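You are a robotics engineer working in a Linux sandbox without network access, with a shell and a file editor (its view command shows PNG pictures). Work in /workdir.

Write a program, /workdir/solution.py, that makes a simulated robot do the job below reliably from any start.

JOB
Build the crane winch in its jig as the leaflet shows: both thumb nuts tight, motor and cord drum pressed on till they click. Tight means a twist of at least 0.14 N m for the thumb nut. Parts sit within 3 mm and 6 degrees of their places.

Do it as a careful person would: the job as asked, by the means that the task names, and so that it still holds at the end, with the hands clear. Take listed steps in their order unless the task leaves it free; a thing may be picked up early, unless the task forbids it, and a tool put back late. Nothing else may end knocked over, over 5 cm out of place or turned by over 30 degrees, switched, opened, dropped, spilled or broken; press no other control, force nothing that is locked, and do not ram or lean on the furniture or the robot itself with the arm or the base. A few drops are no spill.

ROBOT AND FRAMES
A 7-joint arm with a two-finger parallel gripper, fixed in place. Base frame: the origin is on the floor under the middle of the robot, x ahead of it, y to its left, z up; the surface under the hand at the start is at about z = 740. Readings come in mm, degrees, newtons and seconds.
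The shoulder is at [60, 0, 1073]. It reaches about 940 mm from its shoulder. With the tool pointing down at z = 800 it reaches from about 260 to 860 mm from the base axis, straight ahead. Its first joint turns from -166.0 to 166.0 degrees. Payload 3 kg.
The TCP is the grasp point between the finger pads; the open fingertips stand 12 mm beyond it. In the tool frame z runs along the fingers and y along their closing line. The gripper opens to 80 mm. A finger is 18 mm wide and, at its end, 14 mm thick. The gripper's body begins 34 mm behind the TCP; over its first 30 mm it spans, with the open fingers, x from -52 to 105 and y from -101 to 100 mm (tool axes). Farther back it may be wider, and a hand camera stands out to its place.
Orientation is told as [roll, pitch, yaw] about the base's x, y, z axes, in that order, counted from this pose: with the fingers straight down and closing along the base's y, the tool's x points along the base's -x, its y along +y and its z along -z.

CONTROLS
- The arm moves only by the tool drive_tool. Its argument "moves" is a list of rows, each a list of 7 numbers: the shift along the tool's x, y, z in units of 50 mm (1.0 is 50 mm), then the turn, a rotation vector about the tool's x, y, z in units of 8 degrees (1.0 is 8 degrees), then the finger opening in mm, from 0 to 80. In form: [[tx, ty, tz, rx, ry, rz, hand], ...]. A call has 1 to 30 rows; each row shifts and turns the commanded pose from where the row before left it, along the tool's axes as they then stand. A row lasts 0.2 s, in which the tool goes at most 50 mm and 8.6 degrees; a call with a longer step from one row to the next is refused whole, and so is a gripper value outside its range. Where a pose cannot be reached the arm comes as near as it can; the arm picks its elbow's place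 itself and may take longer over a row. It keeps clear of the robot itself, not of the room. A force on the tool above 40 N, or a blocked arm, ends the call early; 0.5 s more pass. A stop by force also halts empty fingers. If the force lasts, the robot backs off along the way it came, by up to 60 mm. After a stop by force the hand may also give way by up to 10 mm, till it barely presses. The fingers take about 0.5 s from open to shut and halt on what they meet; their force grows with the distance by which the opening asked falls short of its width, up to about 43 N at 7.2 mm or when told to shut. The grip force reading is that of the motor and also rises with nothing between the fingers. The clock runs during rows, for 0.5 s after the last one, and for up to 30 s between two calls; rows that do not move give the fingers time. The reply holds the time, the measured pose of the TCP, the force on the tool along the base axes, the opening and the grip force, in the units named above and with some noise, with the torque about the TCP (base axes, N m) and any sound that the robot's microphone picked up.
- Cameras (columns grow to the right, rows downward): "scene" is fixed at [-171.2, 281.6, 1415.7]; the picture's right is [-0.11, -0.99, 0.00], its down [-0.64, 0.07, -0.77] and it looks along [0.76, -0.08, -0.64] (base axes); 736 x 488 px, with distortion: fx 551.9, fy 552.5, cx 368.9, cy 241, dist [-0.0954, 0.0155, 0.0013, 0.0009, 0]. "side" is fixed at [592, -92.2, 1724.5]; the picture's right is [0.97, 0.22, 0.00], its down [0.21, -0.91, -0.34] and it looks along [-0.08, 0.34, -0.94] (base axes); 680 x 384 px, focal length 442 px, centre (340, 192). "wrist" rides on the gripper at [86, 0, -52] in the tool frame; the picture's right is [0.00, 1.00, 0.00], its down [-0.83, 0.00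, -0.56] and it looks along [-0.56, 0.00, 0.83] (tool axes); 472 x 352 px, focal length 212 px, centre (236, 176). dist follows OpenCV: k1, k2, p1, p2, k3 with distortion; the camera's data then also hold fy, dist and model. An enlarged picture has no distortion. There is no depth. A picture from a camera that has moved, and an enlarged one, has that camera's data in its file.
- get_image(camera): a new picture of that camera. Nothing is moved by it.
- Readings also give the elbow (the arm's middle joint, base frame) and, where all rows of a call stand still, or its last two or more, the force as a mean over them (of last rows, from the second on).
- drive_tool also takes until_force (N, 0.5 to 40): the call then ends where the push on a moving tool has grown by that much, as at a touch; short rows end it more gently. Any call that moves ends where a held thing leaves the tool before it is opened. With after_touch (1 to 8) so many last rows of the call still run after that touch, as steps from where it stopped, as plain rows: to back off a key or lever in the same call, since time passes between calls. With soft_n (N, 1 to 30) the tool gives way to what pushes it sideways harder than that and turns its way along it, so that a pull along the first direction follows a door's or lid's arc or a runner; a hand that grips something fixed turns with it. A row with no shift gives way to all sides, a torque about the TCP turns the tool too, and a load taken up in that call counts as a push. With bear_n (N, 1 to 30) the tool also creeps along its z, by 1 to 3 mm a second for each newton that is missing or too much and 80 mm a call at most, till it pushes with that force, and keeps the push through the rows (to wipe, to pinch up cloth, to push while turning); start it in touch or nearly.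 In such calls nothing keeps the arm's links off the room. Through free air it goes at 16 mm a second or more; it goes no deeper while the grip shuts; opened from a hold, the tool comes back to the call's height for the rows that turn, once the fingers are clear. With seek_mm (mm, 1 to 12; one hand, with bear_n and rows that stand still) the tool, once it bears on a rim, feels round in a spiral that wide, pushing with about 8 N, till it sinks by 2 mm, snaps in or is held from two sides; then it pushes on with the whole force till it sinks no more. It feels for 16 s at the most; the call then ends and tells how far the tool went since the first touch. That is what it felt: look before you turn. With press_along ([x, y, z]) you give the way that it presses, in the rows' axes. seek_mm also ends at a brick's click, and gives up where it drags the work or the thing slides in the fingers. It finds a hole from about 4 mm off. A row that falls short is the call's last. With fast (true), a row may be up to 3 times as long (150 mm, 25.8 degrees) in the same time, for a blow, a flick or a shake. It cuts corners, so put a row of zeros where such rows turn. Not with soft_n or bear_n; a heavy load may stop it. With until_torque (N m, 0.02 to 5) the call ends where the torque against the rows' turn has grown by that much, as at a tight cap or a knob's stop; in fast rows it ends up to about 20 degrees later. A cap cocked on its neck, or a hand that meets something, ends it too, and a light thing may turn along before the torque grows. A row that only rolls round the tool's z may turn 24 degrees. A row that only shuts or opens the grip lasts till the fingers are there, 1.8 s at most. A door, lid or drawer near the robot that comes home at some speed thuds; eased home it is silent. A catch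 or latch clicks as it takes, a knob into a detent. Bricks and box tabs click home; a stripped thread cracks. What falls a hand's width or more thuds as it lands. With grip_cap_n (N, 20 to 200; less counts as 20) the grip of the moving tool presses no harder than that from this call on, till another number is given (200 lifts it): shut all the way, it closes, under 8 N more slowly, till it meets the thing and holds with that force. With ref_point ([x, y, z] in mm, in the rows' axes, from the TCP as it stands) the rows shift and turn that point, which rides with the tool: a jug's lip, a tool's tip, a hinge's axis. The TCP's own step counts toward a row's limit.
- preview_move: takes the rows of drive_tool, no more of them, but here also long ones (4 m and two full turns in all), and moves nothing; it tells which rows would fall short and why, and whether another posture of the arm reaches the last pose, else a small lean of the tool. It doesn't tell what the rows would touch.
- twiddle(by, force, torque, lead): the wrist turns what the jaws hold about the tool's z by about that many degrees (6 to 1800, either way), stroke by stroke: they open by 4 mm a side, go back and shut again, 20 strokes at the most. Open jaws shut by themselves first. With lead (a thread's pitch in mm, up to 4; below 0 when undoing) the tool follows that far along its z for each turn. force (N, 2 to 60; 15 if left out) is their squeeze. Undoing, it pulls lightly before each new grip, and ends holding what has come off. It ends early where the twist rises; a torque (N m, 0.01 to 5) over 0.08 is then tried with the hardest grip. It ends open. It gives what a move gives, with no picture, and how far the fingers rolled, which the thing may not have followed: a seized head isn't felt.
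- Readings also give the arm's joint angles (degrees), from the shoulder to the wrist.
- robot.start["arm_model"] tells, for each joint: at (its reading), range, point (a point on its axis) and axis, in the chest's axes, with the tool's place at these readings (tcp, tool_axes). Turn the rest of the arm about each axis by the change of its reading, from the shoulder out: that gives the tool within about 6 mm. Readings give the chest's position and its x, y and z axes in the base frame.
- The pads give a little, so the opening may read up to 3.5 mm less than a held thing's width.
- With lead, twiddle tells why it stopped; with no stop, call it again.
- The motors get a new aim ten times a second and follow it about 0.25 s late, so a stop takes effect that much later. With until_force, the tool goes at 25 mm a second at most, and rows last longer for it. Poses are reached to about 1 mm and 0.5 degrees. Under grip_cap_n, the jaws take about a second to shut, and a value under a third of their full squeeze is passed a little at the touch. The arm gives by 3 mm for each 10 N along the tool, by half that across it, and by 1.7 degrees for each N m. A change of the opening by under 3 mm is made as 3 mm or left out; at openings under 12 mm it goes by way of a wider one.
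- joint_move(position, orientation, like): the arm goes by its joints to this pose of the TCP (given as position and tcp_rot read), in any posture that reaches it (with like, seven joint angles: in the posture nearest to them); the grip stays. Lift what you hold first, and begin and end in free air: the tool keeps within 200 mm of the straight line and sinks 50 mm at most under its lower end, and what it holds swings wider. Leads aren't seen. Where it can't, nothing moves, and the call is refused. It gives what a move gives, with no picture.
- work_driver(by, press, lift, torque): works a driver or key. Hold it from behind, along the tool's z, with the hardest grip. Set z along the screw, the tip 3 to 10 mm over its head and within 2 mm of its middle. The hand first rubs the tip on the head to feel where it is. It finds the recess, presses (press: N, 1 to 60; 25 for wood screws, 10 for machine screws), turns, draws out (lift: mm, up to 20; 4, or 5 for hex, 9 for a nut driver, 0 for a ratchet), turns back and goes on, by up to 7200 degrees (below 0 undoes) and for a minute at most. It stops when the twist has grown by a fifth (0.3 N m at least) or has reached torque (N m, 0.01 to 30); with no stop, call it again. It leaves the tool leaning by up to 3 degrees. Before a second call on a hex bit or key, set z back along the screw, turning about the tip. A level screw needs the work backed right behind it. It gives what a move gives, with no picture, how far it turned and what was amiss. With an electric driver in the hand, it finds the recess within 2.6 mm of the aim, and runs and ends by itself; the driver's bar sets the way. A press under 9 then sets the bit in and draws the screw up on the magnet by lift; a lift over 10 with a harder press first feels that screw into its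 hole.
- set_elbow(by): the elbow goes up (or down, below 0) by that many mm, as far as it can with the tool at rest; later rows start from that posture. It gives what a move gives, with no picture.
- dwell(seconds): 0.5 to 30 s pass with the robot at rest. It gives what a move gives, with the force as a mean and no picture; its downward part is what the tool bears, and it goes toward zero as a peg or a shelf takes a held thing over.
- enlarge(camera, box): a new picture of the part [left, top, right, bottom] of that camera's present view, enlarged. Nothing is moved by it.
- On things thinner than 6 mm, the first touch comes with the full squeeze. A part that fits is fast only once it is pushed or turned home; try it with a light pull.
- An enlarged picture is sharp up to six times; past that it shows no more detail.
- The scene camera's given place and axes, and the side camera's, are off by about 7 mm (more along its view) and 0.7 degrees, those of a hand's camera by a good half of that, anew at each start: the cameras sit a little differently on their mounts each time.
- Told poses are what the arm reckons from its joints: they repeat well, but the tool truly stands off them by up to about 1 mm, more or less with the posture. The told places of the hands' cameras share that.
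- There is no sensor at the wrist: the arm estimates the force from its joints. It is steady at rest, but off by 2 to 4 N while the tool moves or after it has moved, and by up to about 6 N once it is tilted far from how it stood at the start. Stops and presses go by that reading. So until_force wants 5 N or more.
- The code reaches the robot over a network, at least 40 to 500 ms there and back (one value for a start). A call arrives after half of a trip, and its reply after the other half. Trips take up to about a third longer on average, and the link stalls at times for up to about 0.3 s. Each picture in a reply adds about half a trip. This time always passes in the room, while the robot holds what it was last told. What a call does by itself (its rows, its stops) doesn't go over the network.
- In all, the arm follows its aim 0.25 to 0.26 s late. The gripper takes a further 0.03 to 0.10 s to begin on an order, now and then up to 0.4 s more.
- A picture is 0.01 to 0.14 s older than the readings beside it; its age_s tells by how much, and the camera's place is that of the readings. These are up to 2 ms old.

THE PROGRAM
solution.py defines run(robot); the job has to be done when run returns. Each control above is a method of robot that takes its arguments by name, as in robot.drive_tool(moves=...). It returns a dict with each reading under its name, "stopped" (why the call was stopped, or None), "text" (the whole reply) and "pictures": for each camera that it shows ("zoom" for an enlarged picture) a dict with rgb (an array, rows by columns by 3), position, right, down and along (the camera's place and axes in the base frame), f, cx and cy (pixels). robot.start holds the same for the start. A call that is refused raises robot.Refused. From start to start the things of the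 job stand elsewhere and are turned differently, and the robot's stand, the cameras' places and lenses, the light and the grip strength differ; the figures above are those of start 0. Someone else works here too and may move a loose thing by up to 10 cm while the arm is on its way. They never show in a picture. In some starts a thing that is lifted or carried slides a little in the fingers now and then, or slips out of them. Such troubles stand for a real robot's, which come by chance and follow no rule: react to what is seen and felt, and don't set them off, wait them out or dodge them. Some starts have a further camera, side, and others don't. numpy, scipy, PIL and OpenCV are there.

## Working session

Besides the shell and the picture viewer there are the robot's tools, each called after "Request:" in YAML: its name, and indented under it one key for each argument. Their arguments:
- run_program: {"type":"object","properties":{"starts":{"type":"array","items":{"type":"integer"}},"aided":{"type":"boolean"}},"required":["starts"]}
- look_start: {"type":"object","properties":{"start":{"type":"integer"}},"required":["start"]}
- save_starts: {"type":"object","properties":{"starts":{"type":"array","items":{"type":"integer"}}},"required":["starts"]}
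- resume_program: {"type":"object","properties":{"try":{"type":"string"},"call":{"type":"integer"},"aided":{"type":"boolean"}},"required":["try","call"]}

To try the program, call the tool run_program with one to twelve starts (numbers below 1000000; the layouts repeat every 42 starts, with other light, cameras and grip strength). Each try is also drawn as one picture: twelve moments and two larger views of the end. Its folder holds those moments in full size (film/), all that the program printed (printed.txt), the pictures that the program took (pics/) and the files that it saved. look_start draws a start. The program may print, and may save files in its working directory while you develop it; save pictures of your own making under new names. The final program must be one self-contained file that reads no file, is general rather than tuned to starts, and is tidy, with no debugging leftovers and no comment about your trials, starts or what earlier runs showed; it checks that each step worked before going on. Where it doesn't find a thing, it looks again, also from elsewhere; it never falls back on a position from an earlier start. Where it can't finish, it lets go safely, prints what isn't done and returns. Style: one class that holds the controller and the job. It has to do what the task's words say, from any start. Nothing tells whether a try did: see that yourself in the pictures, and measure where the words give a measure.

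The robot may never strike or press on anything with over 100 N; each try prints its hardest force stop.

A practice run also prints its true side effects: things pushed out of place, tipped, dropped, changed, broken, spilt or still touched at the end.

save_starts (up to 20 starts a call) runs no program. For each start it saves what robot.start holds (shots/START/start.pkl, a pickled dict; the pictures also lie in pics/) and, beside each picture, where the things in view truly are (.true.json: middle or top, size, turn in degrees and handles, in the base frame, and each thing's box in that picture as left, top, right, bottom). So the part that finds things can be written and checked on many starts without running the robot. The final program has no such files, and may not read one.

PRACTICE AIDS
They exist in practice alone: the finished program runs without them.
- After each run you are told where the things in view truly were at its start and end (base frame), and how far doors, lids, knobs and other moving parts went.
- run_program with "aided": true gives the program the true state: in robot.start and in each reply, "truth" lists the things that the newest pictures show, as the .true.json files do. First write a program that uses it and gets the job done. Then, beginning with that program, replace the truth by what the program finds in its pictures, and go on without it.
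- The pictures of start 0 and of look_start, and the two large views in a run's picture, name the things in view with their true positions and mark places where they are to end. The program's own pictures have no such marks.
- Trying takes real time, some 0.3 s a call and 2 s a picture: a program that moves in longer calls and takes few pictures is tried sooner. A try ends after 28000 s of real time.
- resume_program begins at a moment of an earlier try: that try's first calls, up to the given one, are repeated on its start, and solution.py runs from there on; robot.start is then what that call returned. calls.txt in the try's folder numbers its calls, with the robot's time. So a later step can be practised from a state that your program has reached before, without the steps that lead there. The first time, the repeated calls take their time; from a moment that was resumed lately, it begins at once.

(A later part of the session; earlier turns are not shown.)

Request:
run_program:
  starts: [2000,2001,2002,2003,2004,2005,2006,2007,2008,2009,2010,2011]

```text
start 2000: the program ran to its end; ended at 817 s after 390 calls; force stops 0; side effects: none; picture: runs/052_start2000/film.png
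truly, at the start (base frame, mm): winch case middle [536.0, 330.0, 763.0], turned 42.0 degrees; long shaft middle [741.0, 2.0, 775.0], turned 158.0 degrees; red gear middle [791.0, -73.0, 756.0], turned 158.0 degrees; green gear middle [852.0, -97.0, 756.0], turned 158.0 degrees; white gear middle [731.0, -48.0, 756.0], turned 158.0 degrees; bridge plate middle [412.0, 434.0, 746.0], turned -177.0 degrees; spacer middle [719.0, 304.0, 744.0], turned -160.0 degrees; thumb nut middle [497.0, 131.0, 747.0], turned 31.0 degrees; thumb nut middle [547.0, 79.0, 747.0], turned 153.0 degrees; winch motor middle [872.0, -55.0, 766.0], turned -22.0 degrees; cord drum middle [591.0, -15.0, 752.0], turned 173.0 degrees
truly, at the end (base frame, mm): winch case middle [666.0, 206.0, 773.0], turned -45.0 degrees; short shaft middle [673.0, 200.0, 770.0], turned 145.0 degrees; short shaft middle [656.0, 217.0, 770.0], turned -102.0 degrees; red gear middle [691.0, 182.0, 772.0], turned -180.0 degrees; green gear middle [672.0, 200.0, 772.0], turned 106.0 degrees; white gear middle [656.0, 217.0, 772.0], turned -180.0 degrees; bridge plate middle [670.0, 203.0, 789.0], turned -46.0 degrees; spacer middle [691.0, 181.0, 790.0], turned -132.0 degrees; thumb nut middle [622.0, 250.0, 793.0], turned 5.0 degrees; thumb nut middle [717.0, 155.0, 793.0], turned 64.0 degrees; winch motor middle [641.0, 232.0, 796.0], turned -45.0 degrees; cord drum middle [691.0, 181.0, 807.0], turned 157.0 degrees; gear stand middle [799.0, -56.0, 749.0], turned -23.0 degrees; leaflet middle [850.0, 405.0, 873.0], turned -36.0 degrees
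The winch is built.

start 2001: the program ran to its end; ended at 865 s after 365 calls; force stops 0; side effects: none; picture: runs/052_start2001/film.png
truly, at the start (base frame, mm): winch case middle [291.0, 515.0, 763.0], turned -94.0 degrees; long shaft middle [670.0, 164.0, 775.0], turned 143.0 degrees; short shaft middle [706.0, 137.0, 763.0], turned 143.0 degrees; short shaft middle [742.0, 110.0, 763.0], turned 143.0 degrees; red gear middle [700.0, 79.0, 756.0], turned 143.0 degrees; green gear middle [751.0, 40.0, 756.0], turned 143.0 degrees; white gear middle [648.0, 118.0, 756.0], turned 143.0 degrees; bridge plate middle [408.0, 402.0, 746.0], turned 75.0 degrees; spacer middle [427.0, 139.0, 744.0], turned 48.0 degrees; thumb nut middle [475.0, 173.0, 747.0], turned -128.0 degrees; thumb nut middle [435.0, 259.0, 747.0], turned 96.0 degrees; winch motor middle [782.0, 75.0, 766.0], turned -37.0 degrees; cord drum middle [309.0, 342.0, 752.0], turned 125.0 degrees; leaflet middle [650.0, 516.0, 873.0], turned -50.0 degrees
truly, at the end (base frame, mm): winch case middle [525.0, 278.0, 773.0], turned -45.0 degrees; short shaft middle [531.0, 271.0, 770.0], turned -165.0 degrees; short shaft middle [514.0, 288.0, 770.0], turned 80.0 degrees; red gear middle [549.0, 253.0, 772.0], turned 116.0 degrees; green gear middle [531.0, 271.0, 772.0], turned -171.0 degrees; white gear middle [514.0, 288.0, 772.0], turned 165.0 degrees; bridge plate middle [528.0, 274.0, 789.0], turned -45.0 degrees; thumb nut middle [481.0, 321.0, 793.0], turned -34.0 degrees; thumb nut middle [576.0, 227.0, 793.0], turned 34.0 degrees; winch motor middle [500.0, 303.0, 796.0], turned -45.0 degrees; cord drum middle [550.0, 253.0, 807.0], turned 65.0 degrees; gear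 stand middle [712.0, 94.0, 749.0], turned -37.0 degrees; leaflet middle [650.0, 516.0, 873.0], turned -50.0 degrees
The winch is built.

start 2002: the program ran to its end; ended at 772 s after 383 calls; force stops 0; side effects: none; picture: runs/052_start2002/film.png
truly, at the start (base frame, mm): winch case middle [538.0, 342.0, 763.0], turned 117.0 degrees; long shaft middle [789.0, 16.0, 775.0], turned 123.0 degrees; red gear middle [788.0, -74.0, 756.0], turned 123.0 degrees; green gear middle [824.0, -129.0, 756.0], turned 123.0 degrees; white gear middle [753.0, -20.0, 756.0], turned 123.0 degrees; bridge plate middle [370.0, 300.0, 746.0], turned -172.0 degrees; spacer middle [868.0, 112.0, 744.0], turned 160.0 degrees; thumb nut middle [454.0, 138.0, 747.0], turned -45.0 degrees; thumb nut middle [828.0, 183.0, 747.0], turned 96.0 degrees; winch motor middle [865.0, -105.0, 766.0], turned -57.0 degrees; cord drum middle [892.0, 32.0, 752.0], turned -90.0 degrees; gear stand middle [805.0, -63.0, 749.0], turned -57.0 degrees
truly, at the end (base frame, mm): winch case middle [702.0, 171.0, 773.0], turned -45.0 degrees; short shaft middle [708.0, 165.0, 770.0], turned 147.0 degrees; short shaft middle [691.0, 182.0, 770.0], turned -170.0 degrees; red gear middle [727.0, 147.0, 772.0], turned 106.0 degrees; green gear middle [709.0, 165.0, 772.0], turned 107.0 degrees; white gear middle [692.0, 182.0, 772.0], turned 151.0 degrees; bridge plate middle [706.0, 168.0, 789.0], turned -45.0 degrees; spacer middle [727.0, 147.0, 790.0], turned 145.0 degrees; thumb nut middle [658.0, 215.0, 793.0], turned -69.0 degrees; thumb nut middle [753.0, 120.0, 793.0], turned 65.0 degrees; winch motor middle [677.0, 197.0, 796.0], turned -45.0 degrees; cord drum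 middle [727.0, 147.0, 807.0], turned 180.0 degrees; gear stand middle [805.0, -64.0, 749.0], turned -57.0 degrees; leaflet middle [923.0, 312.0, 873.0], turned -51.0 degrees
The winch is built.

start 2003: the program ran to its end; ended at 880 s after 518 calls; force stops 0; side effects: none; picture: runs/052_start2003/film.png
truly, at the start (base frame, mm): winch case middle [117.0, 506.0, 763.0], turned 14.0 degrees; long shaft middle [529.0, 386.0, 775.0], turned 151.0 degrees; short shaft middle [568.0, 364.0, 763.0], turned 151.0 degrees; red gear middle [570.0, 305.0, 756.0], turned 151.0 degrees; green gear middle [626.0, 273.0, 756.0], turned 151.0 degrees; white gear middle [513.0, 337.0, 756.0], turned 151.0 degrees; bridge plate middle [52.0, 667.0, 746.0], turned -153.0 degrees; spacer middle [263.0, 431.0, 744.0], turned 54.0 degrees; thumb nut middle [215.0, 580.0, 747.0], turned -57.0 degrees; thumb nut middle [203.0, 410.0, 747.0], turned -19.0 degrees; winch motor middle [652.0, 313.0, 766.0], turned -29.0 degrees; cord drum middle [338.0, 596.0, 752.0], turned -120.0 degrees; gear stand middle [579.0, 323.0, 749.0], turned -29.0 degrees
truly, at the end (base frame, mm): winch case middle [348.0, 454.0, 773.0], turned -45.0 degrees; short shaft middle [338.0, 465.0, 770.0], turned 119.0 degrees; red gear middle [373.0, 429.0, 772.0], turned 166.0 degrees; green gear middle [355.0, 447.0, 772.0], turned -180.0 degrees; white gear middle [338.0, 465.0, 772.0], turned 166.0 degrees; bridge plate middle [352.0, 450.0, 789.0], turned -45.0 degrees; spacer middle [373.0, 429.0, 790.0], turned 144.0 degrees; thumb nut middle [304.0, 498.0, 793.0], turned -123.0 degrees; thumb nut middle [399.0, 403.0, 793.0], turned -120.0 degrees; winch motor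 middle [323.0, 479.0, 796.0], turned -45.0 degrees; cord drum middle [373.0, 429.0, 807.0], turned -135.0 degrees; gear stand middle [579.0, 321.0, 749.0], turned -29.0 degrees; leaflet middle [484.0, 708.0, 873.0], turned -48.0 degrees
Trying again: the long shaft does not go in.
The winch is built.

start 2004: the program ran to its end; ended at 704 s after 386 calls; force stops 0; side effects: none; picture: runs/052_start2004/film.png
truly, at the start (base frame, mm): winch case middle [359.0, 401.0, 763.0], turned -73.0 degrees; long shaft middle [609.0, 143.0, 775.0], turned 131.0 degrees; short shaft middle [639.0, 109.0, 763.0], turned 131.0 degrees; short shaft middle [669.0, 76.0, 763.0], turned 131.0 degrees; red gear middle [621.0, 54.0, 756.0], turned 131.0 degrees; green gear middle [664.0, 5.0, 756.0], turned 131.0 degrees; white gear middle [578.0, 103.0, 756.0], turned 131.0 degrees; bridge plate middle [457.0, 189.0, 746.0], turned 119.0 degrees; spacer middle [595.0, 408.0, 744.0], turned -97.0 degrees; thumb nut middle [495.0, 248.0, 747.0], turned 150.0 degrees; thumb nut middle [479.0, 291.0, 747.0], turned 9.0 degrees; winch motor middle [702.0, 34.0, 766.0], turned -49.0 degrees; cord drum middle [916.0, 143.0, 752.0], turned 69.0 degrees; centre column middle [224.0, 648.0, 801.0], turned -45.0 degrees; top knob middle [104.0, 549.0, 755.0], turned -45.0 degrees; collar middle [161.0, 592.0, 744.0], turned 135.0 degrees
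truly, at the end (base frame, mm): winch case middle [595.0, 277.0, 773.0], turned -45.0 degrees; short shaft middle [602.0, 271.0, 770.0], turned 127.0 degrees; short shaft middle [585.0, 288.0, 770.0], turned 67.0 degrees; red gear middle [620.0, 253.0, 772.0], turned -180.0 degrees; green gear middle [601.0, 271.0, 772.0], turned 179.0 degrees; white gear middle [585.0, 288.0, 772.0], turned 148.0 degrees; bridge plate middle [599.0, 274.0, 789.0], turned -45.0 degrees; spacer middle [620.0, 253.0, 790.0], turned -82.0 degrees; thumb nut middle [551.0, 321.0, 793.0], turned -158.0 degrees; thumb nut middle [646.0, 227.0, 793.0], turned -43.0 degrees; winch motor middle [570.0, 302.0, 796.0], turned -45.0 degrees; cord drum middle [620.0, 253.0, 807.0], turned 131.0 degrees; leaflet middle [790.0, 399.0, 873.0], turned -44.0 degrees; gear stand middle [637.0, 67.0, 749.0], turned -48.0 degrees
Trying again: the drum lies where it cannot be gripped well.
The winch is built.

start 2005: the program ran to its end; ended at 767 s after 384 calls; force stops 0; side effects: none; picture: runs/052_start2005/film.png
truly, at the start (base frame, mm): winch case middle [612.0, 446.0, 763.0], turned -27.0 degrees; long shaft middle [779.0, 49.0, 775.0], turned 118.0 degrees; short shaft middle [800.0, 10.0, 763.0], turned 118.0 degrees; short shaft middle [821.0, -30.0, 763.0], turned 118.0 degrees; red gear middle [769.0, -40.0, 756.0], turned 118.0 degrees; green gear middle [800.0, -98.0, 756.0], turned 118.0 degrees; white gear middle [739.0, 17.0, 756.0], turned 118.0 degrees; bridge plate middle [473.0, 121.0, 746.0], turned -51.0 degrees; spacer middle [622.0, 128.0, 744.0], turned 41.0 degrees; thumb nut middle [372.0, 286.0, 747.0], turned 95.0 degrees; thumb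 nut middle [490.0, 241.0, 747.0], turned -90.0 degrees; winch motor middle [843.0, -78.0, 766.0], turned -62.0 degrees; cord drum middle [635.0, 49.0, 752.0], turned 97.0 degrees
truly, at the end (base frame, mm): winch case middle [667.0, 206.0, 773.0], turned -45.0 degrees; short shaft middle [673.0, 200.0, 770.0], turned 124.0 degrees; red gear middle [691.0, 182.0, 772.0], turned 163.0 degrees; green gear middle [673.0, 200.0, 772.0], turned -180.0 degrees; white gear middle [656.0, 217.0, 772.0], turned 149.0 degrees; bridge plate middle [670.0, 203.0, 789.0], turned -45.0 degrees; thumb nut middle [623.0, 250.0, 793.0], turned 36.0 degrees; thumb nut middle [718.0, 156.0, 793.0], turned -177.0 degrees; winch motor middle [641.0, 231.0, 796.0], turned -45.0 degrees; cord drum middle [692.0, 182.0, 807.0], turned 112.0 degrees; leaflet middle [936.0, 293.0, 873.0], turned -31.0 degrees; gear stand middle [787.0, -31.0, 749.0], turned -63.0 degrees
The winch is built.

start 2006: the program ran to its end; ended at 757 s after 366 calls; force stops 0; side effects: none; picture: runs/052_start2006/film.png
truly, at the start (base frame, mm): winch case middle [342.0, 487.0, 763.0], turned 169.0 degrees; long shaft middle [657.0, 190.0, 775.0], turned 140.0 degrees; short shaft middle [691.0, 160.0, 763.0], turned 140.0 degrees; short shaft middle [726.0, 131.0, 763.0], turned 140.0 degrees; red gear middle [682.0, 103.0, 756.0], turned 140.0 degrees; green gear middle [732.0, 61.0, 756.0], turned 140.0 degrees; white gear middle [632.0, 145.0, 756.0], turned 140.0 degrees; bridge plate middle [439.0, 137.0, 746.0], turned -12.0 degrees; spacer middle [621.0, 48.0, 744.0], turned 47.0 degrees; thumb nut middle [277.0, 261.0, 747.0], turned 147.0 degrees; thumb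 nut middle [328.0, 366.0, 747.0], turned -128.0 degrees; winch motor middle [764.0, 95.0, 766.0], turned -40.0 degrees; cord drum middle [543.0, 68.0, 752.0], turned -131.0 degrees; gear stand middle [695.0, 118.0, 749.0], turned -40.0 degrees
truly, at the end (base frame, mm): winch case middle [525.0, 277.0, 773.0], turned -45.0 degrees; short shaft middle [531.0, 271.0, 770.0], turned 144.0 degrees; short shaft middle [514.0, 288.0, 771.0], turned 100.0 degrees; red gear middle [549.0, 253.0, 772.0], turned -180.0 degrees; green gear middle [531.0, 271.0, 772.0], turned -179.0 degrees; white gear middle [514.0, 288.0, 772.0], turned 150.0 degrees; bridge plate middle [529.0, 274.0, 789.0], turned -45.0 degrees; spacer middle [550.0, 253.0, 790.0], turned 63.0 degrees; thumb nut middle [576.0, 227.0, 793.0], turned 41.0 degrees; thumb nut middle [481.0, 321.0, 793.0], turned 179.0 degrees; winch motor middle [500.0, 303.0, 796.0], turned -45.0 degrees; cord drum middle [550.0, 253.0, 807.0], turned -146.0 degrees; gear stand middle [695.0, 117.0, 749.0], turned -40.0 degrees; leaflet middle [763.0, 361.0, 873.0], turned -37.0 degrees
The winch is built.

start 2007: the program ran to its end; ended at 660 s after 364 calls; force stops 0; side effects: none; picture: runs/052_start2007/film.png
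truly, at the start (base frame, mm): winch case middle [485.0, 228.0, 763.0], turned 12.0 degrees; long shaft middle [641.0, 163.0, 775.0], turned 167.0 degrees; red gear middle [703.0, 97.0, 756.0], turned 167.0 degrees; green gear middle [766.0, 83.0, 756.0], turned 167.0 degrees; white gear middle [639.0, 112.0, 756.0], turned 167.0 degrees; bridge plate middle [307.0, 447.0, 746.0], turned -102.0 degrees; spacer middle [813.0, 312.0, 744.0], turned 117.0 degrees; thumb nut middle [529.0, 538.0, 747.0], turned 150.0 degrees; thumb nut middle [477.0, 412.0, 747.0], turned 3.0 degrees; winch motor middle [780.0, 128.0, 766.0], turned -13.0 degrees; cord drum middle [613.0, 35.0, 752.0], turned -134.0 degrees
truly, at the end (base frame, mm): winch case middle [631.0, 312.0, 773.0], turned -45.0 degrees; short shaft middle [637.0, 306.0, 770.0], turned 147.0 degrees; short shaft middle [620.0, 323.0, 770.0], turned 99.0 degrees; red gear middle [656.0, 288.0, 772.0], turned -135.0 degrees; green gear middle [637.0, 306.0, 772.0], turned 180.0 degrees; white gear middle [620.0, 323.0, 772.0], turned -180.0 degrees; bridge plate middle [635.0, 309.0, 789.0], turned -45.0 degrees; spacer middle [656.0, 288.0, 790.0], turned -31.0 degrees; thumb nut middle [587.0, 356.0, 793.0], turned 110.0 degrees; thumb nut middle [682.0, 261.0, 793.0], turned -69.0 degrees; winch motor middle [606.0, 338.0, 796.0], turned -45.0 degrees; cord drum middle [656.0, 288.0, 807.0], turned -75.0 degrees; gear stand middle [707.0, 119.0, 749.0], turned -13.0 degrees; leaflet middle [839.0, 484.0, 873.0], turned -47.0 degrees
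The winch is built.

start 2008: the program ran to its end; ended at 780 s after 403 calls; force stops 0; side effects: none; picture: runs/052_start2008/film.png
truly, at the start (base frame, mm): winch case middle [415.0, 398.0, 763.0], turned -130.0 degrees; long shaft middle [708.0, 234.0, 775.0], turned 112.0 degrees; red gear middle [689.0, 146.0, 756.0], turned 112.0 degrees; green gear middle [713.0, 85.0, 756.0], turned 112.0 degrees; white gear middle [665.0, 206.0, 756.0], turned 112.0 degrees; bridge plate middle [326.0, 520.0, 746.0], turned 31.0 degrees; spacer middle [470.0, 164.0, 744.0], turned 16.0 degrees; thumb nut middle [447.0, 534.0, 747.0], turned -110.0 degrees; thumb nut middle [536.0, 474.0, 747.0], turned 155.0 degrees; winch motor middle [758.0, 100.0, 766.0], turned -68.0 degrees; cord drum middle [758.0, 341.0, 752.0], turned -118.0 degrees; top knob middle [104.0, 620.0, 755.0], turned -45.0 degrees; collar middle [161.0, 663.0, 744.0], turned 135.0 degrees
truly, at the end (base frame, mm): winch case middle [596.0, 348.0, 773.0], turned -45.0 degrees; short shaft middle [602.0, 341.0, 770.0], turned 124.0 degrees; short shaft middle [585.0, 358.0, 770.0], turned 117.0 degrees; red gear middle [620.0, 323.0, 772.0], turned 168.0 degrees; green gear middle [602.0, 342.0, 772.0], turned -178.0 degrees; white gear middle [585.0, 359.0, 772.0], turned 80.0 degrees; bridge plate middle [599.0, 344.0, 789.0], turned -45.0 degrees; spacer middle [620.0, 323.0, 790.0], turned 16.0 degrees; thumb nut middle [552.0, 391.0, 793.0], turned -156.0 degrees; thumb nut middle [647.0, 297.0, 793.0], turned 56.0 degrees; winch motor middle [571.0, 373.0, 796.0], turned -45.0 degrees; cord drum middle [620.0, 323.0, 807.0], turned -102.0 degrees; gear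 stand middle [708.0, 153.0, 749.0], turned -68.0 degrees; leaflet middle [860.0, 472.0, 873.0], turned -40.0 degrees
Trying again: the case slipped out of the fingers.
The winch is built.

start 2009: the program ran to its end; ended at 775 s after 378 calls; force stops 0; side effects: none; picture: runs/052_start2009/film.png
truly, at the start (base frame, mm): winch case middle [462.0, 470.0, 763.0], turned -46.0 degrees; long shaft middle [742.0, 100.0, 775.0], turned 131.0 degrees; red gear middle [754.0, 11.0, 756.0], turned 131.0 degrees; green gear middle [797.0, -38.0, 756.0], turned 131.0 degrees; white gear middle [711.0, 60.0, 756.0], turned 131.0 degrees; bridge plate middle [383.0, 241.0, 746.0], turned 8.0 degrees; spacer middle [534.0, 12.0, 744.0], turned -145.0 degrees; thumb nut middle [552.0, 118.0, 747.0], turned -162.0 degrees; thumb nut middle [493.0, 66.0, 747.0], turned 79.0 degrees; winch motor middle [834.0, -9.0, 766.0], turned -49.0 degrees; cord drum middle [604.0, -1.0, 752.0], turned -109.0 degrees; gear stand middle [769.0, 24.0, 749.0], turned -49.0 degrees
truly, at the end (base frame, mm): winch case middle [631.0, 242.0, 773.0], turned -45.0 degrees; short shaft middle [637.0, 235.0, 770.0], turned 146.0 degrees; short shaft middle [620.0, 252.0, 770.0], turned 70.0 degrees; red gear middle [656.0, 217.0, 772.0], turned 104.0 degrees; green gear middle [637.0, 235.0, 772.0], turned 171.0 degrees; white gear middle [621.0, 252.0, 772.0], turned 151.0 degrees; bridge plate middle [635.0, 238.0, 789.0], turned -45.0 degrees; thumb nut middle [587.0, 285.0, 793.0], turned -168.0 degrees; thumb nut middle [682.0, 191.0, 793.0], turned -9.0 degrees; winch motor middle [606.0, 267.0, 796.0], turned -45.0 degrees; cord drum middle [656.0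, 216.0, 807.0], turned -124.0 degrees; gear stand middle [769.0, 25.0, 749.0], turned -48.0 degrees; leaflet middle [792.0, 401.0, 873.0], turned -52.0 degrees
The winch is built.

start 2010: the program ran to its end; ended at 711 s after 385 calls; force stops 0; side effects: none; picture: runs/052_start2010/film.png
truly, at the start (base frame, mm): winch case middle [514.0, 406.0, 763.0], turned 103.0 degrees; long shaft middle [819.0, 8.0, 775.0], turned 147.0 degrees; red gear middle [854.0, -75.0, 756.0], turned 147.0 degrees; green gear middle [909.0, -110.0, 756.0], turned 147.0 degrees; white gear middle [800.0, -39.0, 756.0], turned 147.0 degrees; bridge plate middle [749.0, 314.0, 746.0], turned -42.0 degrees; spacer middle [596.0, 234.0, 744.0], turned -16.0 degrees; thumb nut middle [576.0, 173.0, 747.0], turned -124.0 degrees; thumb nut middle [485.0, 141.0, 747.0], turned -116.0 degrees; winch motor middle [937.0, -72.0, 766.0], turned -33.0 degrees; cord drum middle [631.0, 167.0, 752.0], turned -43.0 degrees; top knob middle [245.0, 479.0, 755.0], turned -45.0 degrees
truly, at the end (base frame, mm): winch case middle [737.0, 207.0, 773.0], turned -45.0 degrees; short shaft middle [744.0, 200.0, 770.0], turned 145.0 degrees; red gear middle [762.0, 182.0, 772.0], turned 147.0 degrees; green gear middle [744.0, 200.0, 772.0], turned 89.0 degrees; white gear middle [727.0, 217.0, 772.0], turned -168.0 degrees; bridge plate middle [741.0, 203.0, 789.0], turned -45.0 degrees; spacer middle [762.0, 182.0, 790.0], turned -31.0 degrees; thumb nut middle [693.0, 251.0, 793.0], turned -157.0 degrees; thumb nut middle [788.0, 156.0, 793.0], turned 131.0 degrees; winch motor middle [712.0, 232.0, 796.0], turned -46.0 degrees; cord drum middle [762.0, 182.0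, 807.0], turned -118.0 degrees; leaflet middle [922.0, 395.0, 873.0], turned -37.0 degrees; gear stand middle [865.0, -57.0, 749.0], turned -33.0 degrees
Trying again: the bridge has to be gripped anew.
The winch is built.

start 2011: the program ran to its end; ended at 1261 s after 586 calls; force stops 0; side effects: none; picture: runs/052_start2011/film.png
truly, at the start (base frame, mm): winch case middle [580.0, 362.0, 763.0], turned 137.0 degrees; long shaft middle [743.0, 185.0, 775.0], turned 123.0 degrees; short shaft middle [792.0, 109.0, 763.0], turned 123.0 degrees; red gear middle [742.0, 95.0, 756.0], turned 123.0 degrees; green gear middle [777.0, 40.0, 756.0], turned 123.0 degrees; white gear middle [706.0, 150.0, 756.0], turned 123.0 degrees; bridge plate middle [438.0, 453.0, 746.0], turned -180.0 degrees; spacer middle [696.0, 31.0, 744.0], turned 36.0 degrees; thumb nut middle [634.0, 48.0, 747.0], turned 36.0 degrees; thumb nut middle [654.0, 6.0, 747.0], turned -78.0 degrees; winch motor middle [818.0, 63.0, 766.0], turned -57.0 degrees; cord drum middle [546.0, 82.0, 752.0], turned 142.0 degrees
truly, at the end (base frame, mm): winch case middle [560.0, 242.0, 773.0], turned -45.0 degrees; short shaft middle [549.0, 253.0, 770.0], turned 57.0 degrees; red gear middle [585.0, 217.0, 772.0], turned 164.0 degrees; green gear middle [566.0, 235.0, 772.0], turned -180.0 degrees; white gear middle [549.0, 252.0, 772.0], turned 149.0 degrees; bridge plate middle [564.0, 238.0, 789.0], turned -45.0 degrees; spacer middle [585.0, 217.0, 790.0], turned 52.0 degrees; thumb nut middle [611.0, 191.0, 793.0], turned -32.0 degrees; thumb nut middle [516.0, 286.0, 793.0], turned -52.0 degrees; winch motor middle [535.0, 267.0, 796.0], turned -44.0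 degrees; cord drum middle [585.0, 217.0, 807.0], turned 157.0 degrees; gear stand middle [761.0, 111.0, 749.0], turned -60.0 degrees; leaflet middle [736.0, 435.0, 873.0], turned -42.0 degrees
Trying again: the case does not go in.
Trying again: the middle shaft slipped out of the fingers.
Trying again: the middle shaft lies where it cannot be gripped well.
Trying again: the middle shaft has to be gripped anew.
Trying again: the middle shaft has to be gripped anew.
The winch is built.
```

```bash
cd /workdir && cmp solution.py dev/final_v2.py && echo same && wc -l solution.py && ls runs | tail -15 && ls runs/052_start2011 && grep -n "open(\|pickle\|truth\|np.load\|imread" solution.py | head
```

```text
same
1569 solution.py
051_start1049
051_start1080
051_start1088
052_start2000
052_start2001
052_start2002
052_start2003
052_start2004
052_start2005
052_start2006
052_start2007
052_start2008
052_start2009
052_start2010
052_start2011
calls.txt
film
film.png
pics
printed.txt
solution.py
```

```bash
cd /workdir && for d in runs/052_*; do echo "== $d"; cat $d/printed.txt | tail -12; done; cat dev/chk.py | head -60
```

```text
== runs/052_start2000
The winch is built.
== runs/052_start2001
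The winch is built.
== runs/052_start2002
The winch is built.
== runs/052_start2003
Trying again: the long shaft does not go in.
The winch is built.
== runs/052_start2004
Trying again: the drum lies where it cannot be gripped well.
The winch is built.
== runs/052_start2005
The winch is built.
== runs/052_start2006
The winch is built.
== runs/052_start2007
The winch is built.
== runs/052_start2008
Trying again: the case slipped out of the fingers.
The winch is built.
== runs/052_start2009
The winch is built.
== runs/052_start2010
Trying again: the bridge has to be gripped anew.
The winch is built.
== runs/052_start2011
Trying again: the case does not go in.
Trying again: the middle shaft slipped out of the fingers.
Trying again: the middle shaft lies where it cannot be gripped well.
Trying again: the middle shaft has to be gripped anew.
Trying again: the middle shaft has to be gripped anew.
The winch is built.
# chk.py RUN: true end state from the logs' last known truth is not kept; this only lists doubtful seat checks
import sys,glob,re
for f in sorted(glob.glob(f'/workdir/runs/{sys.argv[1]}_*/log.txt')):
    cur=None; out=[]
    for l in open(f):
        if l.startswith('>> seated'): cur=l[10:].strip(); qs=[]
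        m=re.match(r'\s+fit(\d+) .* q=(\S+)',l)
        if m and cur: qs.append(m[2])
        if l.startswith('<< seated'):
            if len(qs)>1: out.append(f"{cur} {'/'.join(qs)}"+(' NO' if 'False' in l else ''))
            cur=None
    if out: print(f.split('/')[-2],'; '.join(out))
```

View /workdir/runs/052_start2011/film.png

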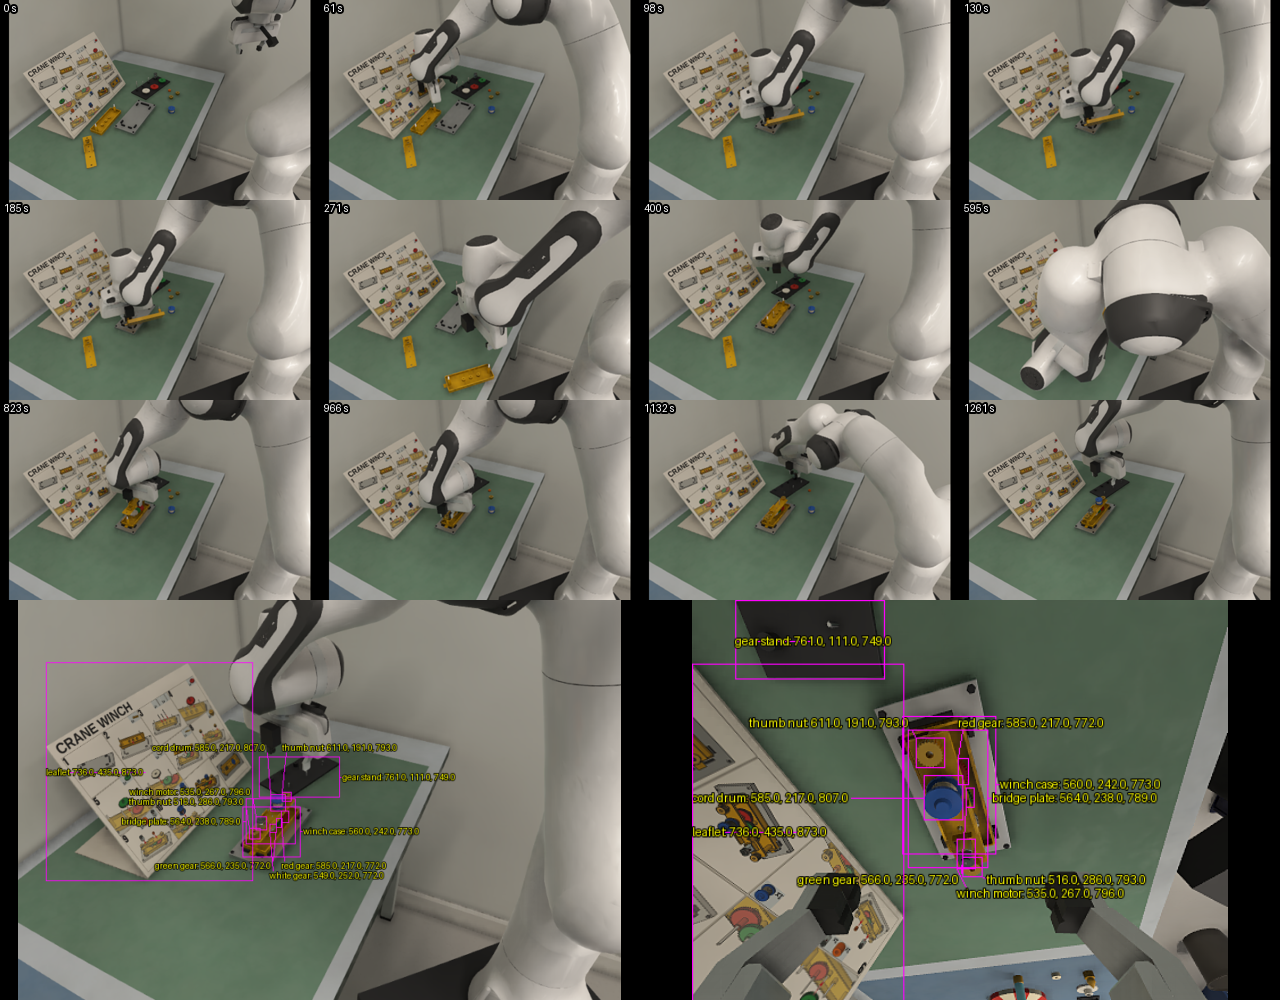

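View /workdir/runs/052_start2008/film.png

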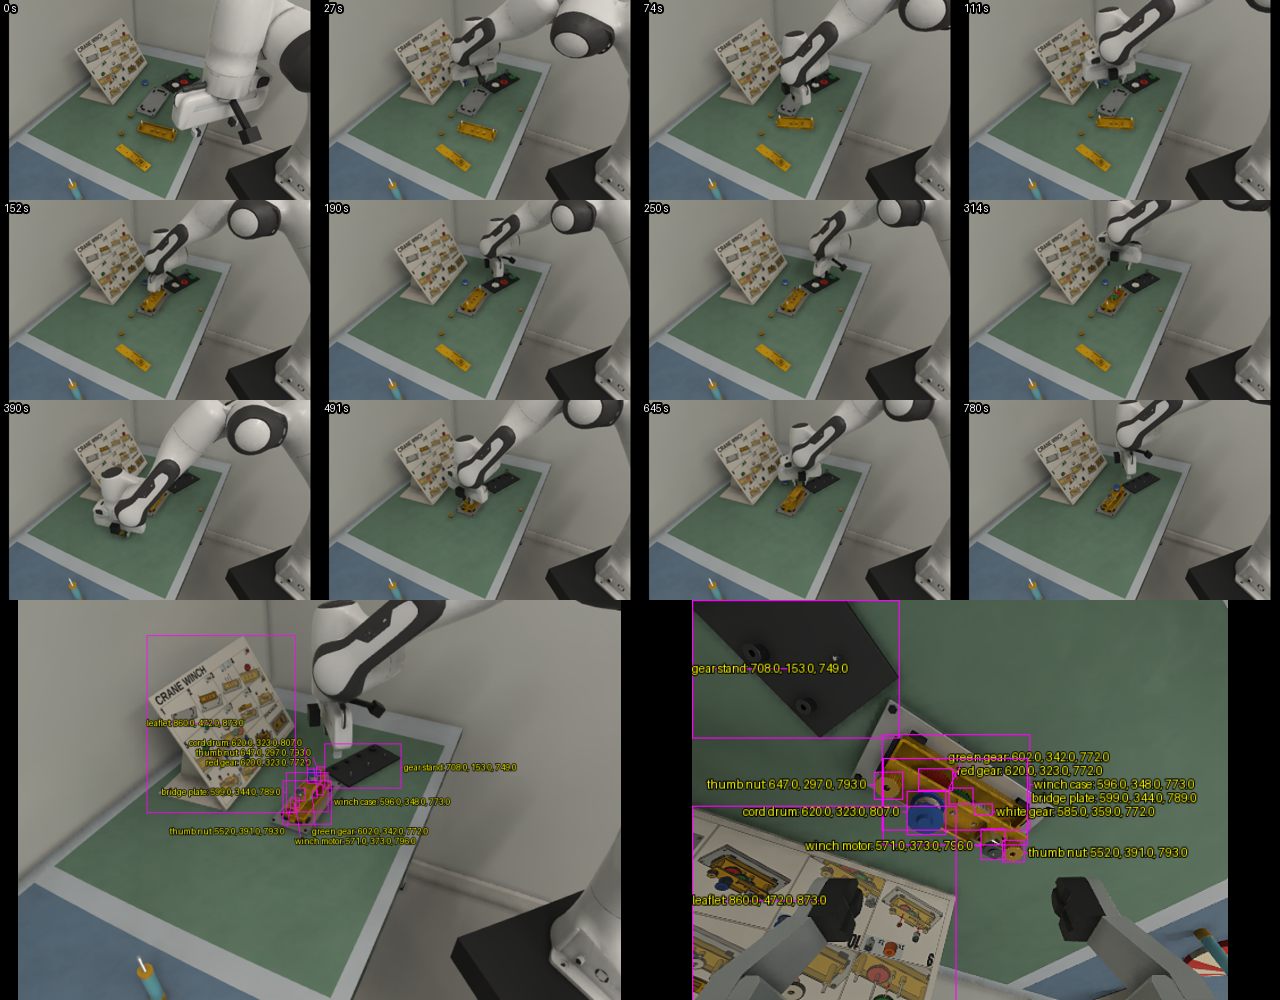

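```bash
cd /workdir && head -c 1500 runs/052_start2011/calls.txt; echo; for d in runs/052_*; do echo "== $d $(wc -l < $d/calls.txt) calls; click: $(grep -ci click $d/calls.txt) thud: $(grep -ci thud $d/calls.txt) crack: $(grep -ci crack $d/calls.txt)"; cmp $d/solution.py solution.py; done; grep -n "#" solution.py | head -100
```

```text
1 3.4 s drive_tool
2 3.7 s enlarge
3 7.1 s drive_tool
4 7.5 s enlarge
5 10.6 s drive_tool
6 10.9 s enlarge
7 15.5 s drive_tool
8 17.3 s drive_tool
9 19.9 s drive_tool
10 21.5 s drive_tool
11 25.9 s drive_tool
12 26.3 s enlarge
13 29.4 s drive_tool
14 29.7 s enlarge
15 32.7 s drive_tool
16 32.9 s enlarge
17 35.9 s drive_tool
18 36.1 s enlarge
19 39.2 s drive_tool
20 39.5 s enlarge
21 60.9 s drive_tool
22 61.2 s enlarge
23 67.8 s drive_tool
24 68.2 s enlarge
25 72.0 s drive_tool
26 74.0 s drive_tool
27 74.3 s enlarge
28 76.9 s drive_tool
29 78.6 s drive_tool
30 80.8 s drive_tool
31 87.1 s drive_tool
32 88.5 s drive_tool
33 88.8 s enlarge
34 89.2 s enlarge
35 91.8 s drive_tool
36 92.2 s enlarge
37 92.7 s enlarge
38 95.9 s drive_tool
39 98.1 s drive_tool
40 99.7 s drive_tool
41 101.1 s drive_tool
42 101.4 s enlarge
43 101.9 s enlarge
44 104.9 s drive_tool
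45 106.5 s drive_tool
46 107.9 s drive_tool
47 108.2 s enlarge
48 108.6 s enlarge
49 111.8 s drive_tool
50 114.0 s drive_tool
51 115.4 s drive_tool
52 116.8 s drive_tool
53 117.1 s enlarge
54 117.5 s enlarge
55 120.5 s drive_tool
56 122.7 s drive_tool
57 124.2 s drive_tool
58 125.6 s drive_tool
59 126.0 s enlarge
60 126.5 s enlarge
61 129.7 s drive_tool
62 131.9 s drive_tool
63 133.2 s drive_tool
64 134.6 s drive_tool
65 134.9 s enlarge
66 135.3 s enlarge
67 137.9 s drive_tool
68 139.3 s drive_tool
69 139.6 s enlarge
70 140.1 s enlarge
71 143.3 s drive_tool
72 145.5 s drive_tool
73 147.3 s drive_tool
74 148.7 s drive_tool
75 149
== runs/052_start2000 390 calls; click: 0 thud: 0 crack: 0
== runs/052_start2001 365 calls; click: 0 thud: 0 crack: 0
== runs/052_start2002 383 calls; click: 0 thud: 0 crack: 0
== runs/052_start2003 518 calls; click: 0 thud: 0 crack: 0
== runs/052_start2004 386 calls; click: 0 thud: 0 crack: 0
== runs/052_start2005 384 calls; click: 0 thud: 0 crack: 0
== runs/052_start2006 366 calls; click: 0 thud: 0 crack: 0
== runs/052_start2007 364 calls; click: 0 thud: 0 crack: 0
== runs/052_start2008 403 calls; click: 0 thud: 0 crack: 0
== runs/052_start2009 378 calls; click: 0 thud: 0 crack: 0
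== runs/052_start2010 385 calls; click: 0 thud: 0 crack: 0
== runs/052_start2011 586 calls; click: 0 thud: 0 crack: 0
192:# The hand without its fingers: palm, connector, camera and wrist.
248:# Colours as log(R/G), log(B/G) and log brightness, all relative to the green mat.
257:# How things look on the mat: half length, half width, height of what is seen.
265:# The steps in the leaflet's order: each part's seat in the case (the case's is in the jig), how far above
266:# its seat it first meets something, and how far above it may stay under a light push.
276:# The twists in N m at which a nut's last strokes stop; a weak grip slips before the higher one.
289:# What is looked over once more after a step: the shafts while they still show well, and the finished winch.
292:# Grips: where along the part, the fingertips' height over its foot, the hand's yaws, the width held.
303:# Grips for a part that has tumbled, with the height of the point that the pads take.
315:# The poses, relative to a part, in which it looks much the same.
318:# How far the hand may pitch with its fingertips at the table.
320:# How a part may lie in the fingers: as it was taken, slid down, pushed aside, slid far down. Each has the share of
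321:# found edges under which it is tried, its handicap, how far the part has sunk, and the spread about that.
324:# A shaft that has both slid and tipped looks just like one that has not moved, so the two are tried apart.
360:    # ------------------------------------------------------------------ the arm
461:    # ------------------------------------------------------------------ keeping clear of things
515:        # Where the arm cannot turn the hand on the way, it turns it upright and within easy reach.
531:    # ------------------------------------------------------------------ pictures
555:    # ------------------------------------------------------------------ spotting things by colour
618:    # ------------------------------------------------------------------ measuring things by their edges
720:    # ------------------------------------------------------------------ finding things
778:            # Off the mat stand other things that may pass for it.
844:    # ------------------------------------------------------------------ finding a part in any attitude
1004:        # A lying motor rolls square between the pads.
1043:    # ------------------------------------------------------------------ choosing a grip
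1178:        # A shaft that does not turn flat between the pads is wedged, and would take the case along.
1209:    # ------------------------------------------------------------------ picking up and putting down
1343:    # ------------------------------------------------------------------ setting in place
1354:        # The bridge in the hand hides nearly all of the case.
1402:        # A nut that has begun to take its thread would lift the whole case with it.
1448:        # From one side, a shaft that has fallen over can pass for a standing one.
1460:    # ------------------------------------------------------------------ the thumb nuts
1509:    # ------------------------------------------------------------------ the job
```

```bash
cd /workdir && sed -n 1,25p solution.py && sed -n 262,290p solution.py && sed -n 1395,1569p solution.py && python3 -m py_compile solution.py && echo compiled
```

```text
"""Builds the crane winch in its jig.

Parts are spotted by colour, measured by fitting their edges in the wrist camera's pictures,
and set in place by touch. Lengths are in mm, angles in degrees, poses are 4 x 4 matrices.
The hand's frame has its origin at the TCP, z up the fingers and y along their closing line;
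the wrist camera looks along its x.
"""
from collections import namedtuple
from contextlib import suppress
from itertools import product, takewhile

import cv2
import numpy as np
from numpy.linalg import inv, norm
from scipy.optimize import least_squares
from scipy.spatial import KDTree
from scipy.spatial.transform import Rotation

Box = namedtuple("Box", "x0 x1 y0 y1 z0 z1 edges", defaults=["tbv"])
Rod = namedtuple("Rod", "x y r z0 z1 edges teeth tip flat", defaults=["tbv", 0, 0, 99])
Picture = namedtuple("Picture", "camera f centre image hand width")
Grip = namedtuple("Grip", "x z yaws width cost", defaults=[0])


def twist(v):
              "long shaft": frame(-75, 30.5, 6), "red gear": frame(0, -20, 6), "green gear": frame(65, -20, 6),
              "white gear": frame(-65, -20, 6), "motor": frame(68, 27.5, 8)}

# The steps in the leaflet's order: each part's seat in the case (the case's is in the jig), how far above
# its seat it first meets something, and how far above it may stay under a light push.
SEATS = {"case": (frame(0, 0, 10), 7, 2), "left shaft": (frame(-20, 0, 3.2), 8.6, 2),
         "middle shaft": (frame(4, 0, 3.2), 8.6, 2), "long shaft": (frame(30, 0, 3.2), 8.6, 2),
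         "red gear": (frame(30, 0, 11.8), 49.4, 6), "green gear": (frame(4, 0, 11.8), 26.4, 6),
         "white gear": (frame(-20, 0, 11.8), 26.4, 6), "bridge": (frame(0, 0, 32.7), 28.5, 2.5),
         "left nut": (frame(-67, 0, 35.7), 10.1, 7.5), "right nut": (frame(67, 0, 35.7), 10.1, 7.5),
         "motor": (frame(SOCKET, 0, 26.6), 9.8, 6), "spacer": (frame(30, 0, 35.7), 25.5, 6),
         "drum": (frame(30, 0, 45), 16.2, 5)}
STROKE = 200
PITCH = 0.8
# The twists in N m at which a nut's last strokes stop; a weak grip slips before the higher one.
TWISTS = (0.3, 0.3, 0.3, 0.17, 0.17, 0.17)
KEYED = ("case", "bridge", "motor")
PRESSED = ("motor", "drum")
NUTS = ("left nut", "right nut")
SHAFTS = ("left shaft", "middle shaft", "long shaft")
PLATES = ("case", "bridge")
REVERSIBLE = (*SHAFTS, "spacer")
SLENDER = (*SHAFTS, "motor")
PECKS = ((0, 0), (0.9, 0), (-0.9, 0), (0, 0.9), (0, -0.9), (0, 0), (1.9, 0), (-1.9, 0), (1.1, 1.2), (-1.1, -1.2),
         (1.1, -1.2), (-1.1, 1.2), (3, 0), (-3, 0))
AXLES = {"red gear": "long shaft", "green gear": "middle shaft", "white gear": "left shaft", "bridge": "long shaft",
         "spacer": "long shaft", "drum": "long shaft"}
# What is looked over once more after a step: the shafts while they still show well, and the finished winch.
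REVIEWS = {"green gear": SHAFTS, "drum": ("case", "bridge", *NUTS, *PRESSED)}
            self.touch(raised(home, self.aim[2, 3] - home[2, 3] - 2), home, force=force, step=2.5)
            if self.gap(name) > rest and name not in SHAFTS:
                self.check_hold(self.picture(apply(self.hand @ self.in_hand, CLOUDS[name])))
            if self.gap(name) < rest:
                break
        if self.gap(name) > rest and name == "bridge":
            self.feel_about()
        # A nut that has begun to take its thread would lift the whole case with it.
        inside = self.gap(name) < (entry - 1.3 if name in NUTS else rest)
        return self.press_home(name) if name in PRESSED and (inside or self.clicked) else inside

    def press_home(self, name):
        """Presses the held part down. Tells whether it has clicked."""
        for force in (15, 22, 30):
            if not self.clicked:
                self.touch(raised(self.aim, -self.gap(name) - 14), force=force, step=1.5)
        return self.clicked

    def insert(self, name):
        """Takes the held part to its seat; where it catches on a rim, lifts it and tries a little aside."""
        if self.entered(name, self.pose[name]) and self.lower(name, np.zeros(2)):
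            return
        self.drive(raised(self.aim, 35), step=7)
        cost, pose = self.choose_seating(name, raised(self.in_hand, -1.5), self.grip_width)
        if cost > 100:
            raise RuntimeError(f"the {name} has to be gripped anew")
        entry, turn = SEATS[name][1], inv(self.seat(name)) @ pose

        def over(height, aside=(0, 0)):
            return frame(*aside, height) @ self.seat(name) @ turn @ inv(self.in_hand)

        if not self.travel(over(entry + (38 if name in AXLES else 12))):
            raise RuntimeError(f"the {name} was held up on its way")
        picture = self.sight(name)
        lean_aside = self.axle_lean(name, picture) if name in AXLES and name != "bridge" else np.zeros(2)
        for peck in PECKS:
            aside = lean_aside + apply(frame(yaw=yaw_of(self.aim)), (*peck, 0))[:2]
            if self.gap(name) < entry + 2:
                self.drive(raised(self.aim, entry + 6 - self.gap(name)), step=4, rest=0)
            self.drive(over(entry + 2.5, aside), step=6)
            self.sight(name)
            if norm(untwist(inv(over(0)) @ self.aim)[3:]) > 1 or not entry + 1 < self.gap(name) < entry + 5:
                self.drive(over(entry + 7, aside), over(entry + 2.5, aside), step=3)
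            self.settle((frame(*aside) @ self.seat(name))[:3, 3], self.in_hand[:3, 3], 0.25)
            if self.lower(name, aside):
                return
        raise RuntimeError(f"the {name} does not go in")

    def seated(self, name, views=3):
        """Tells whether a part sits in its place. Views are added till they show enough of its edges."""
        start, seat, points = self.pose[name].copy(), self.seat(name), self.points_of(name)
        start[2, 3] = seat[2, 3]
        spread, pictures = (0.7, 0.7, 1.5, 0.7, 0.7, 0.7 if name in KEYED else 5), []
        # From one side, a shaft that has fallen over can pass for a standing one.
        for share in (0.58, 0.48, 0.4) if name in SHAFTS and name not in self.built else (0.4,) * views:
            yaws = [yaw_of(picture.hand) for picture in pictures]
            pictures.append(self.look_at(points, 0, yaws) if pictures else self.picture(points))
            motion, support = self.fit([(SHAPES[name], start)], pictures, spread, start,
                                       self.scenery(self.built, [name]))
            pose = motion @ start
            if support > share and norm(pose[:3, 3] - seat[:3, 3]) < 3 and tilt_of(pose) < 5:
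                self.pose[name] = seat if name == "bridge" else pose
                return True
        return False

    # ------------------------------------------------------------------ the thumb nuts

    def roll(self, angle, step=23):
        """Rows that turn the hand clockwise, seen from above, and then rest."""
        count = int(np.ceil(abs(angle) / step))
        return [self.row(np.array([0, 0, 0, 0, 0, -angle / count]))] * count + [self.row(np.zeros(6))]

    def run_down(self, axis, strokes):
        """Spins a nut down its stud with a light grip on its top, so that the fingers pass over the socket."""
        start = axis @ frame(z=23.5, yaw=self.wrist(axis) + STROKE / 2)
        self.opening = 28
        self.travel(raised(start, 15))
        self.drive(start, step=5)
        self.settle(start[:3, 3], np.zeros(3), 0.6)
        for _ in range(strokes):
            start, rows = self.aim, []
            for self.opening, angle in ((16, STROKE), (28, -STROKE)):
                rows += [self.row(np.zeros(6))] + self.roll(angle)
            if not self.run_rows(rows, start) or self.width < 24:
                return

    def nip_up(self, axis):
        """Turns a nut on with the hardest grip, in short strokes beside the socket. Tells whether it is tight."""
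        start = min((axis @ frame(z=19, yaw=yaw + 15) for yaw in (0, 180)), key=lambda hand: abs(self.wrist(hand)))
        self.drive(raised(start, 4.5), start, step=5)
        stops = 0
        for torque in TWISTS:
            self.drive(start)
            self.set_fingers(0)
            if self.width < 16:
                raise RuntimeError("a thumb nut is not on its stud")
            stops += not self.run_rows(self.roll(30, 5), self.aim @ frame(yaw=-30), until_torque=torque)
            self.set_fingers(28)
            if stops == 2:
                return True
        return False

    def tighten(self, name):
        """Screws down a nut that sits on its stud, till it is tight."""
        axis = self.seat(name)
        axis[:2, 3] = self.pose[name][:2, 3]
        strokes = round((self.pose[name][2, 3] - axis[2, 3]) / PITCH * 360 / STROKE)
        for strokes in (strokes, 3, 3, 6, 6):
            self.run_down(axis, strokes)
            if self.nip_up(axis):
                self.pose[name] = axis
                return self.withdraw()
        raise RuntimeError(f"the {name} does not get tight")

    # ------------------------------------------------------------------ the job

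    def free_hand(self):
        """Sets down what the fingers still hold and withdraws."""
        if self.held and self.width > 1.5:
            self.grip_width = self.width
            with suppress(RuntimeError):
                self.put_down()
        self.withdraw()

    def mount(self, name):
        """Does one step of the leaflet. After a mishap it looks for the part and goes on from where that is."""
        self.tried = []
        for mishaps in range(16):
            self.unwind()
            unsure = mishaps or name not in self.pose
            if unsure and (name in self.astray or mishaps > 2 or not self.search(name)):
                self.comb(name)
            entered = name in self.astray and self.entered(name, self.pose[name])
            if entered and name not in NUTS and self.pose[name][2, 3] < self.seat(name)[2, 3] + 1.8:
                return
            try:
                if not (entered and name in NUTS):
                    self.pick(name)
                    self.insert(name)
                    self.withdraw()
                if name in NUTS:
                    self.tighten(name)
                if self.seated(name):
                    return
                raise RuntimeError(f"the {name} is not seen in its place")
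            except RuntimeError as mishap:
                print(f"Trying again: {mishap}.")
                self.free_hand()
        raise LookupError(f"no way was found to mount the {name}")

    def review(self, names):
        """Makes sure that parts have not left their places."""
        self.look_at(self.points_of("case"), 0)
        for name in names:
            if not self.seated(name):
                self.built.remove(name)
                raise LookupError(f"the {name} has left its place")

    def build(self):
        try:
            self.survey()
            for name in SEATS:
                self.mount(name)
                self.built.append(name)
                if name in REVIEWS:
                    self.review(REVIEWS[name])
        except (LookupError, RuntimeError, ValueError, self.robot.Refused) as trouble:
            print(f"Stopped: {trouble}.")
            self.free_hand()
        missing = [name for name in SEATS if name not in self.built]
        print(f"Not done: {', '.join(missing)}." if missing else "The winch is built.")


def run(robot):
    WinchBuilder(robot).build()
compiled
```

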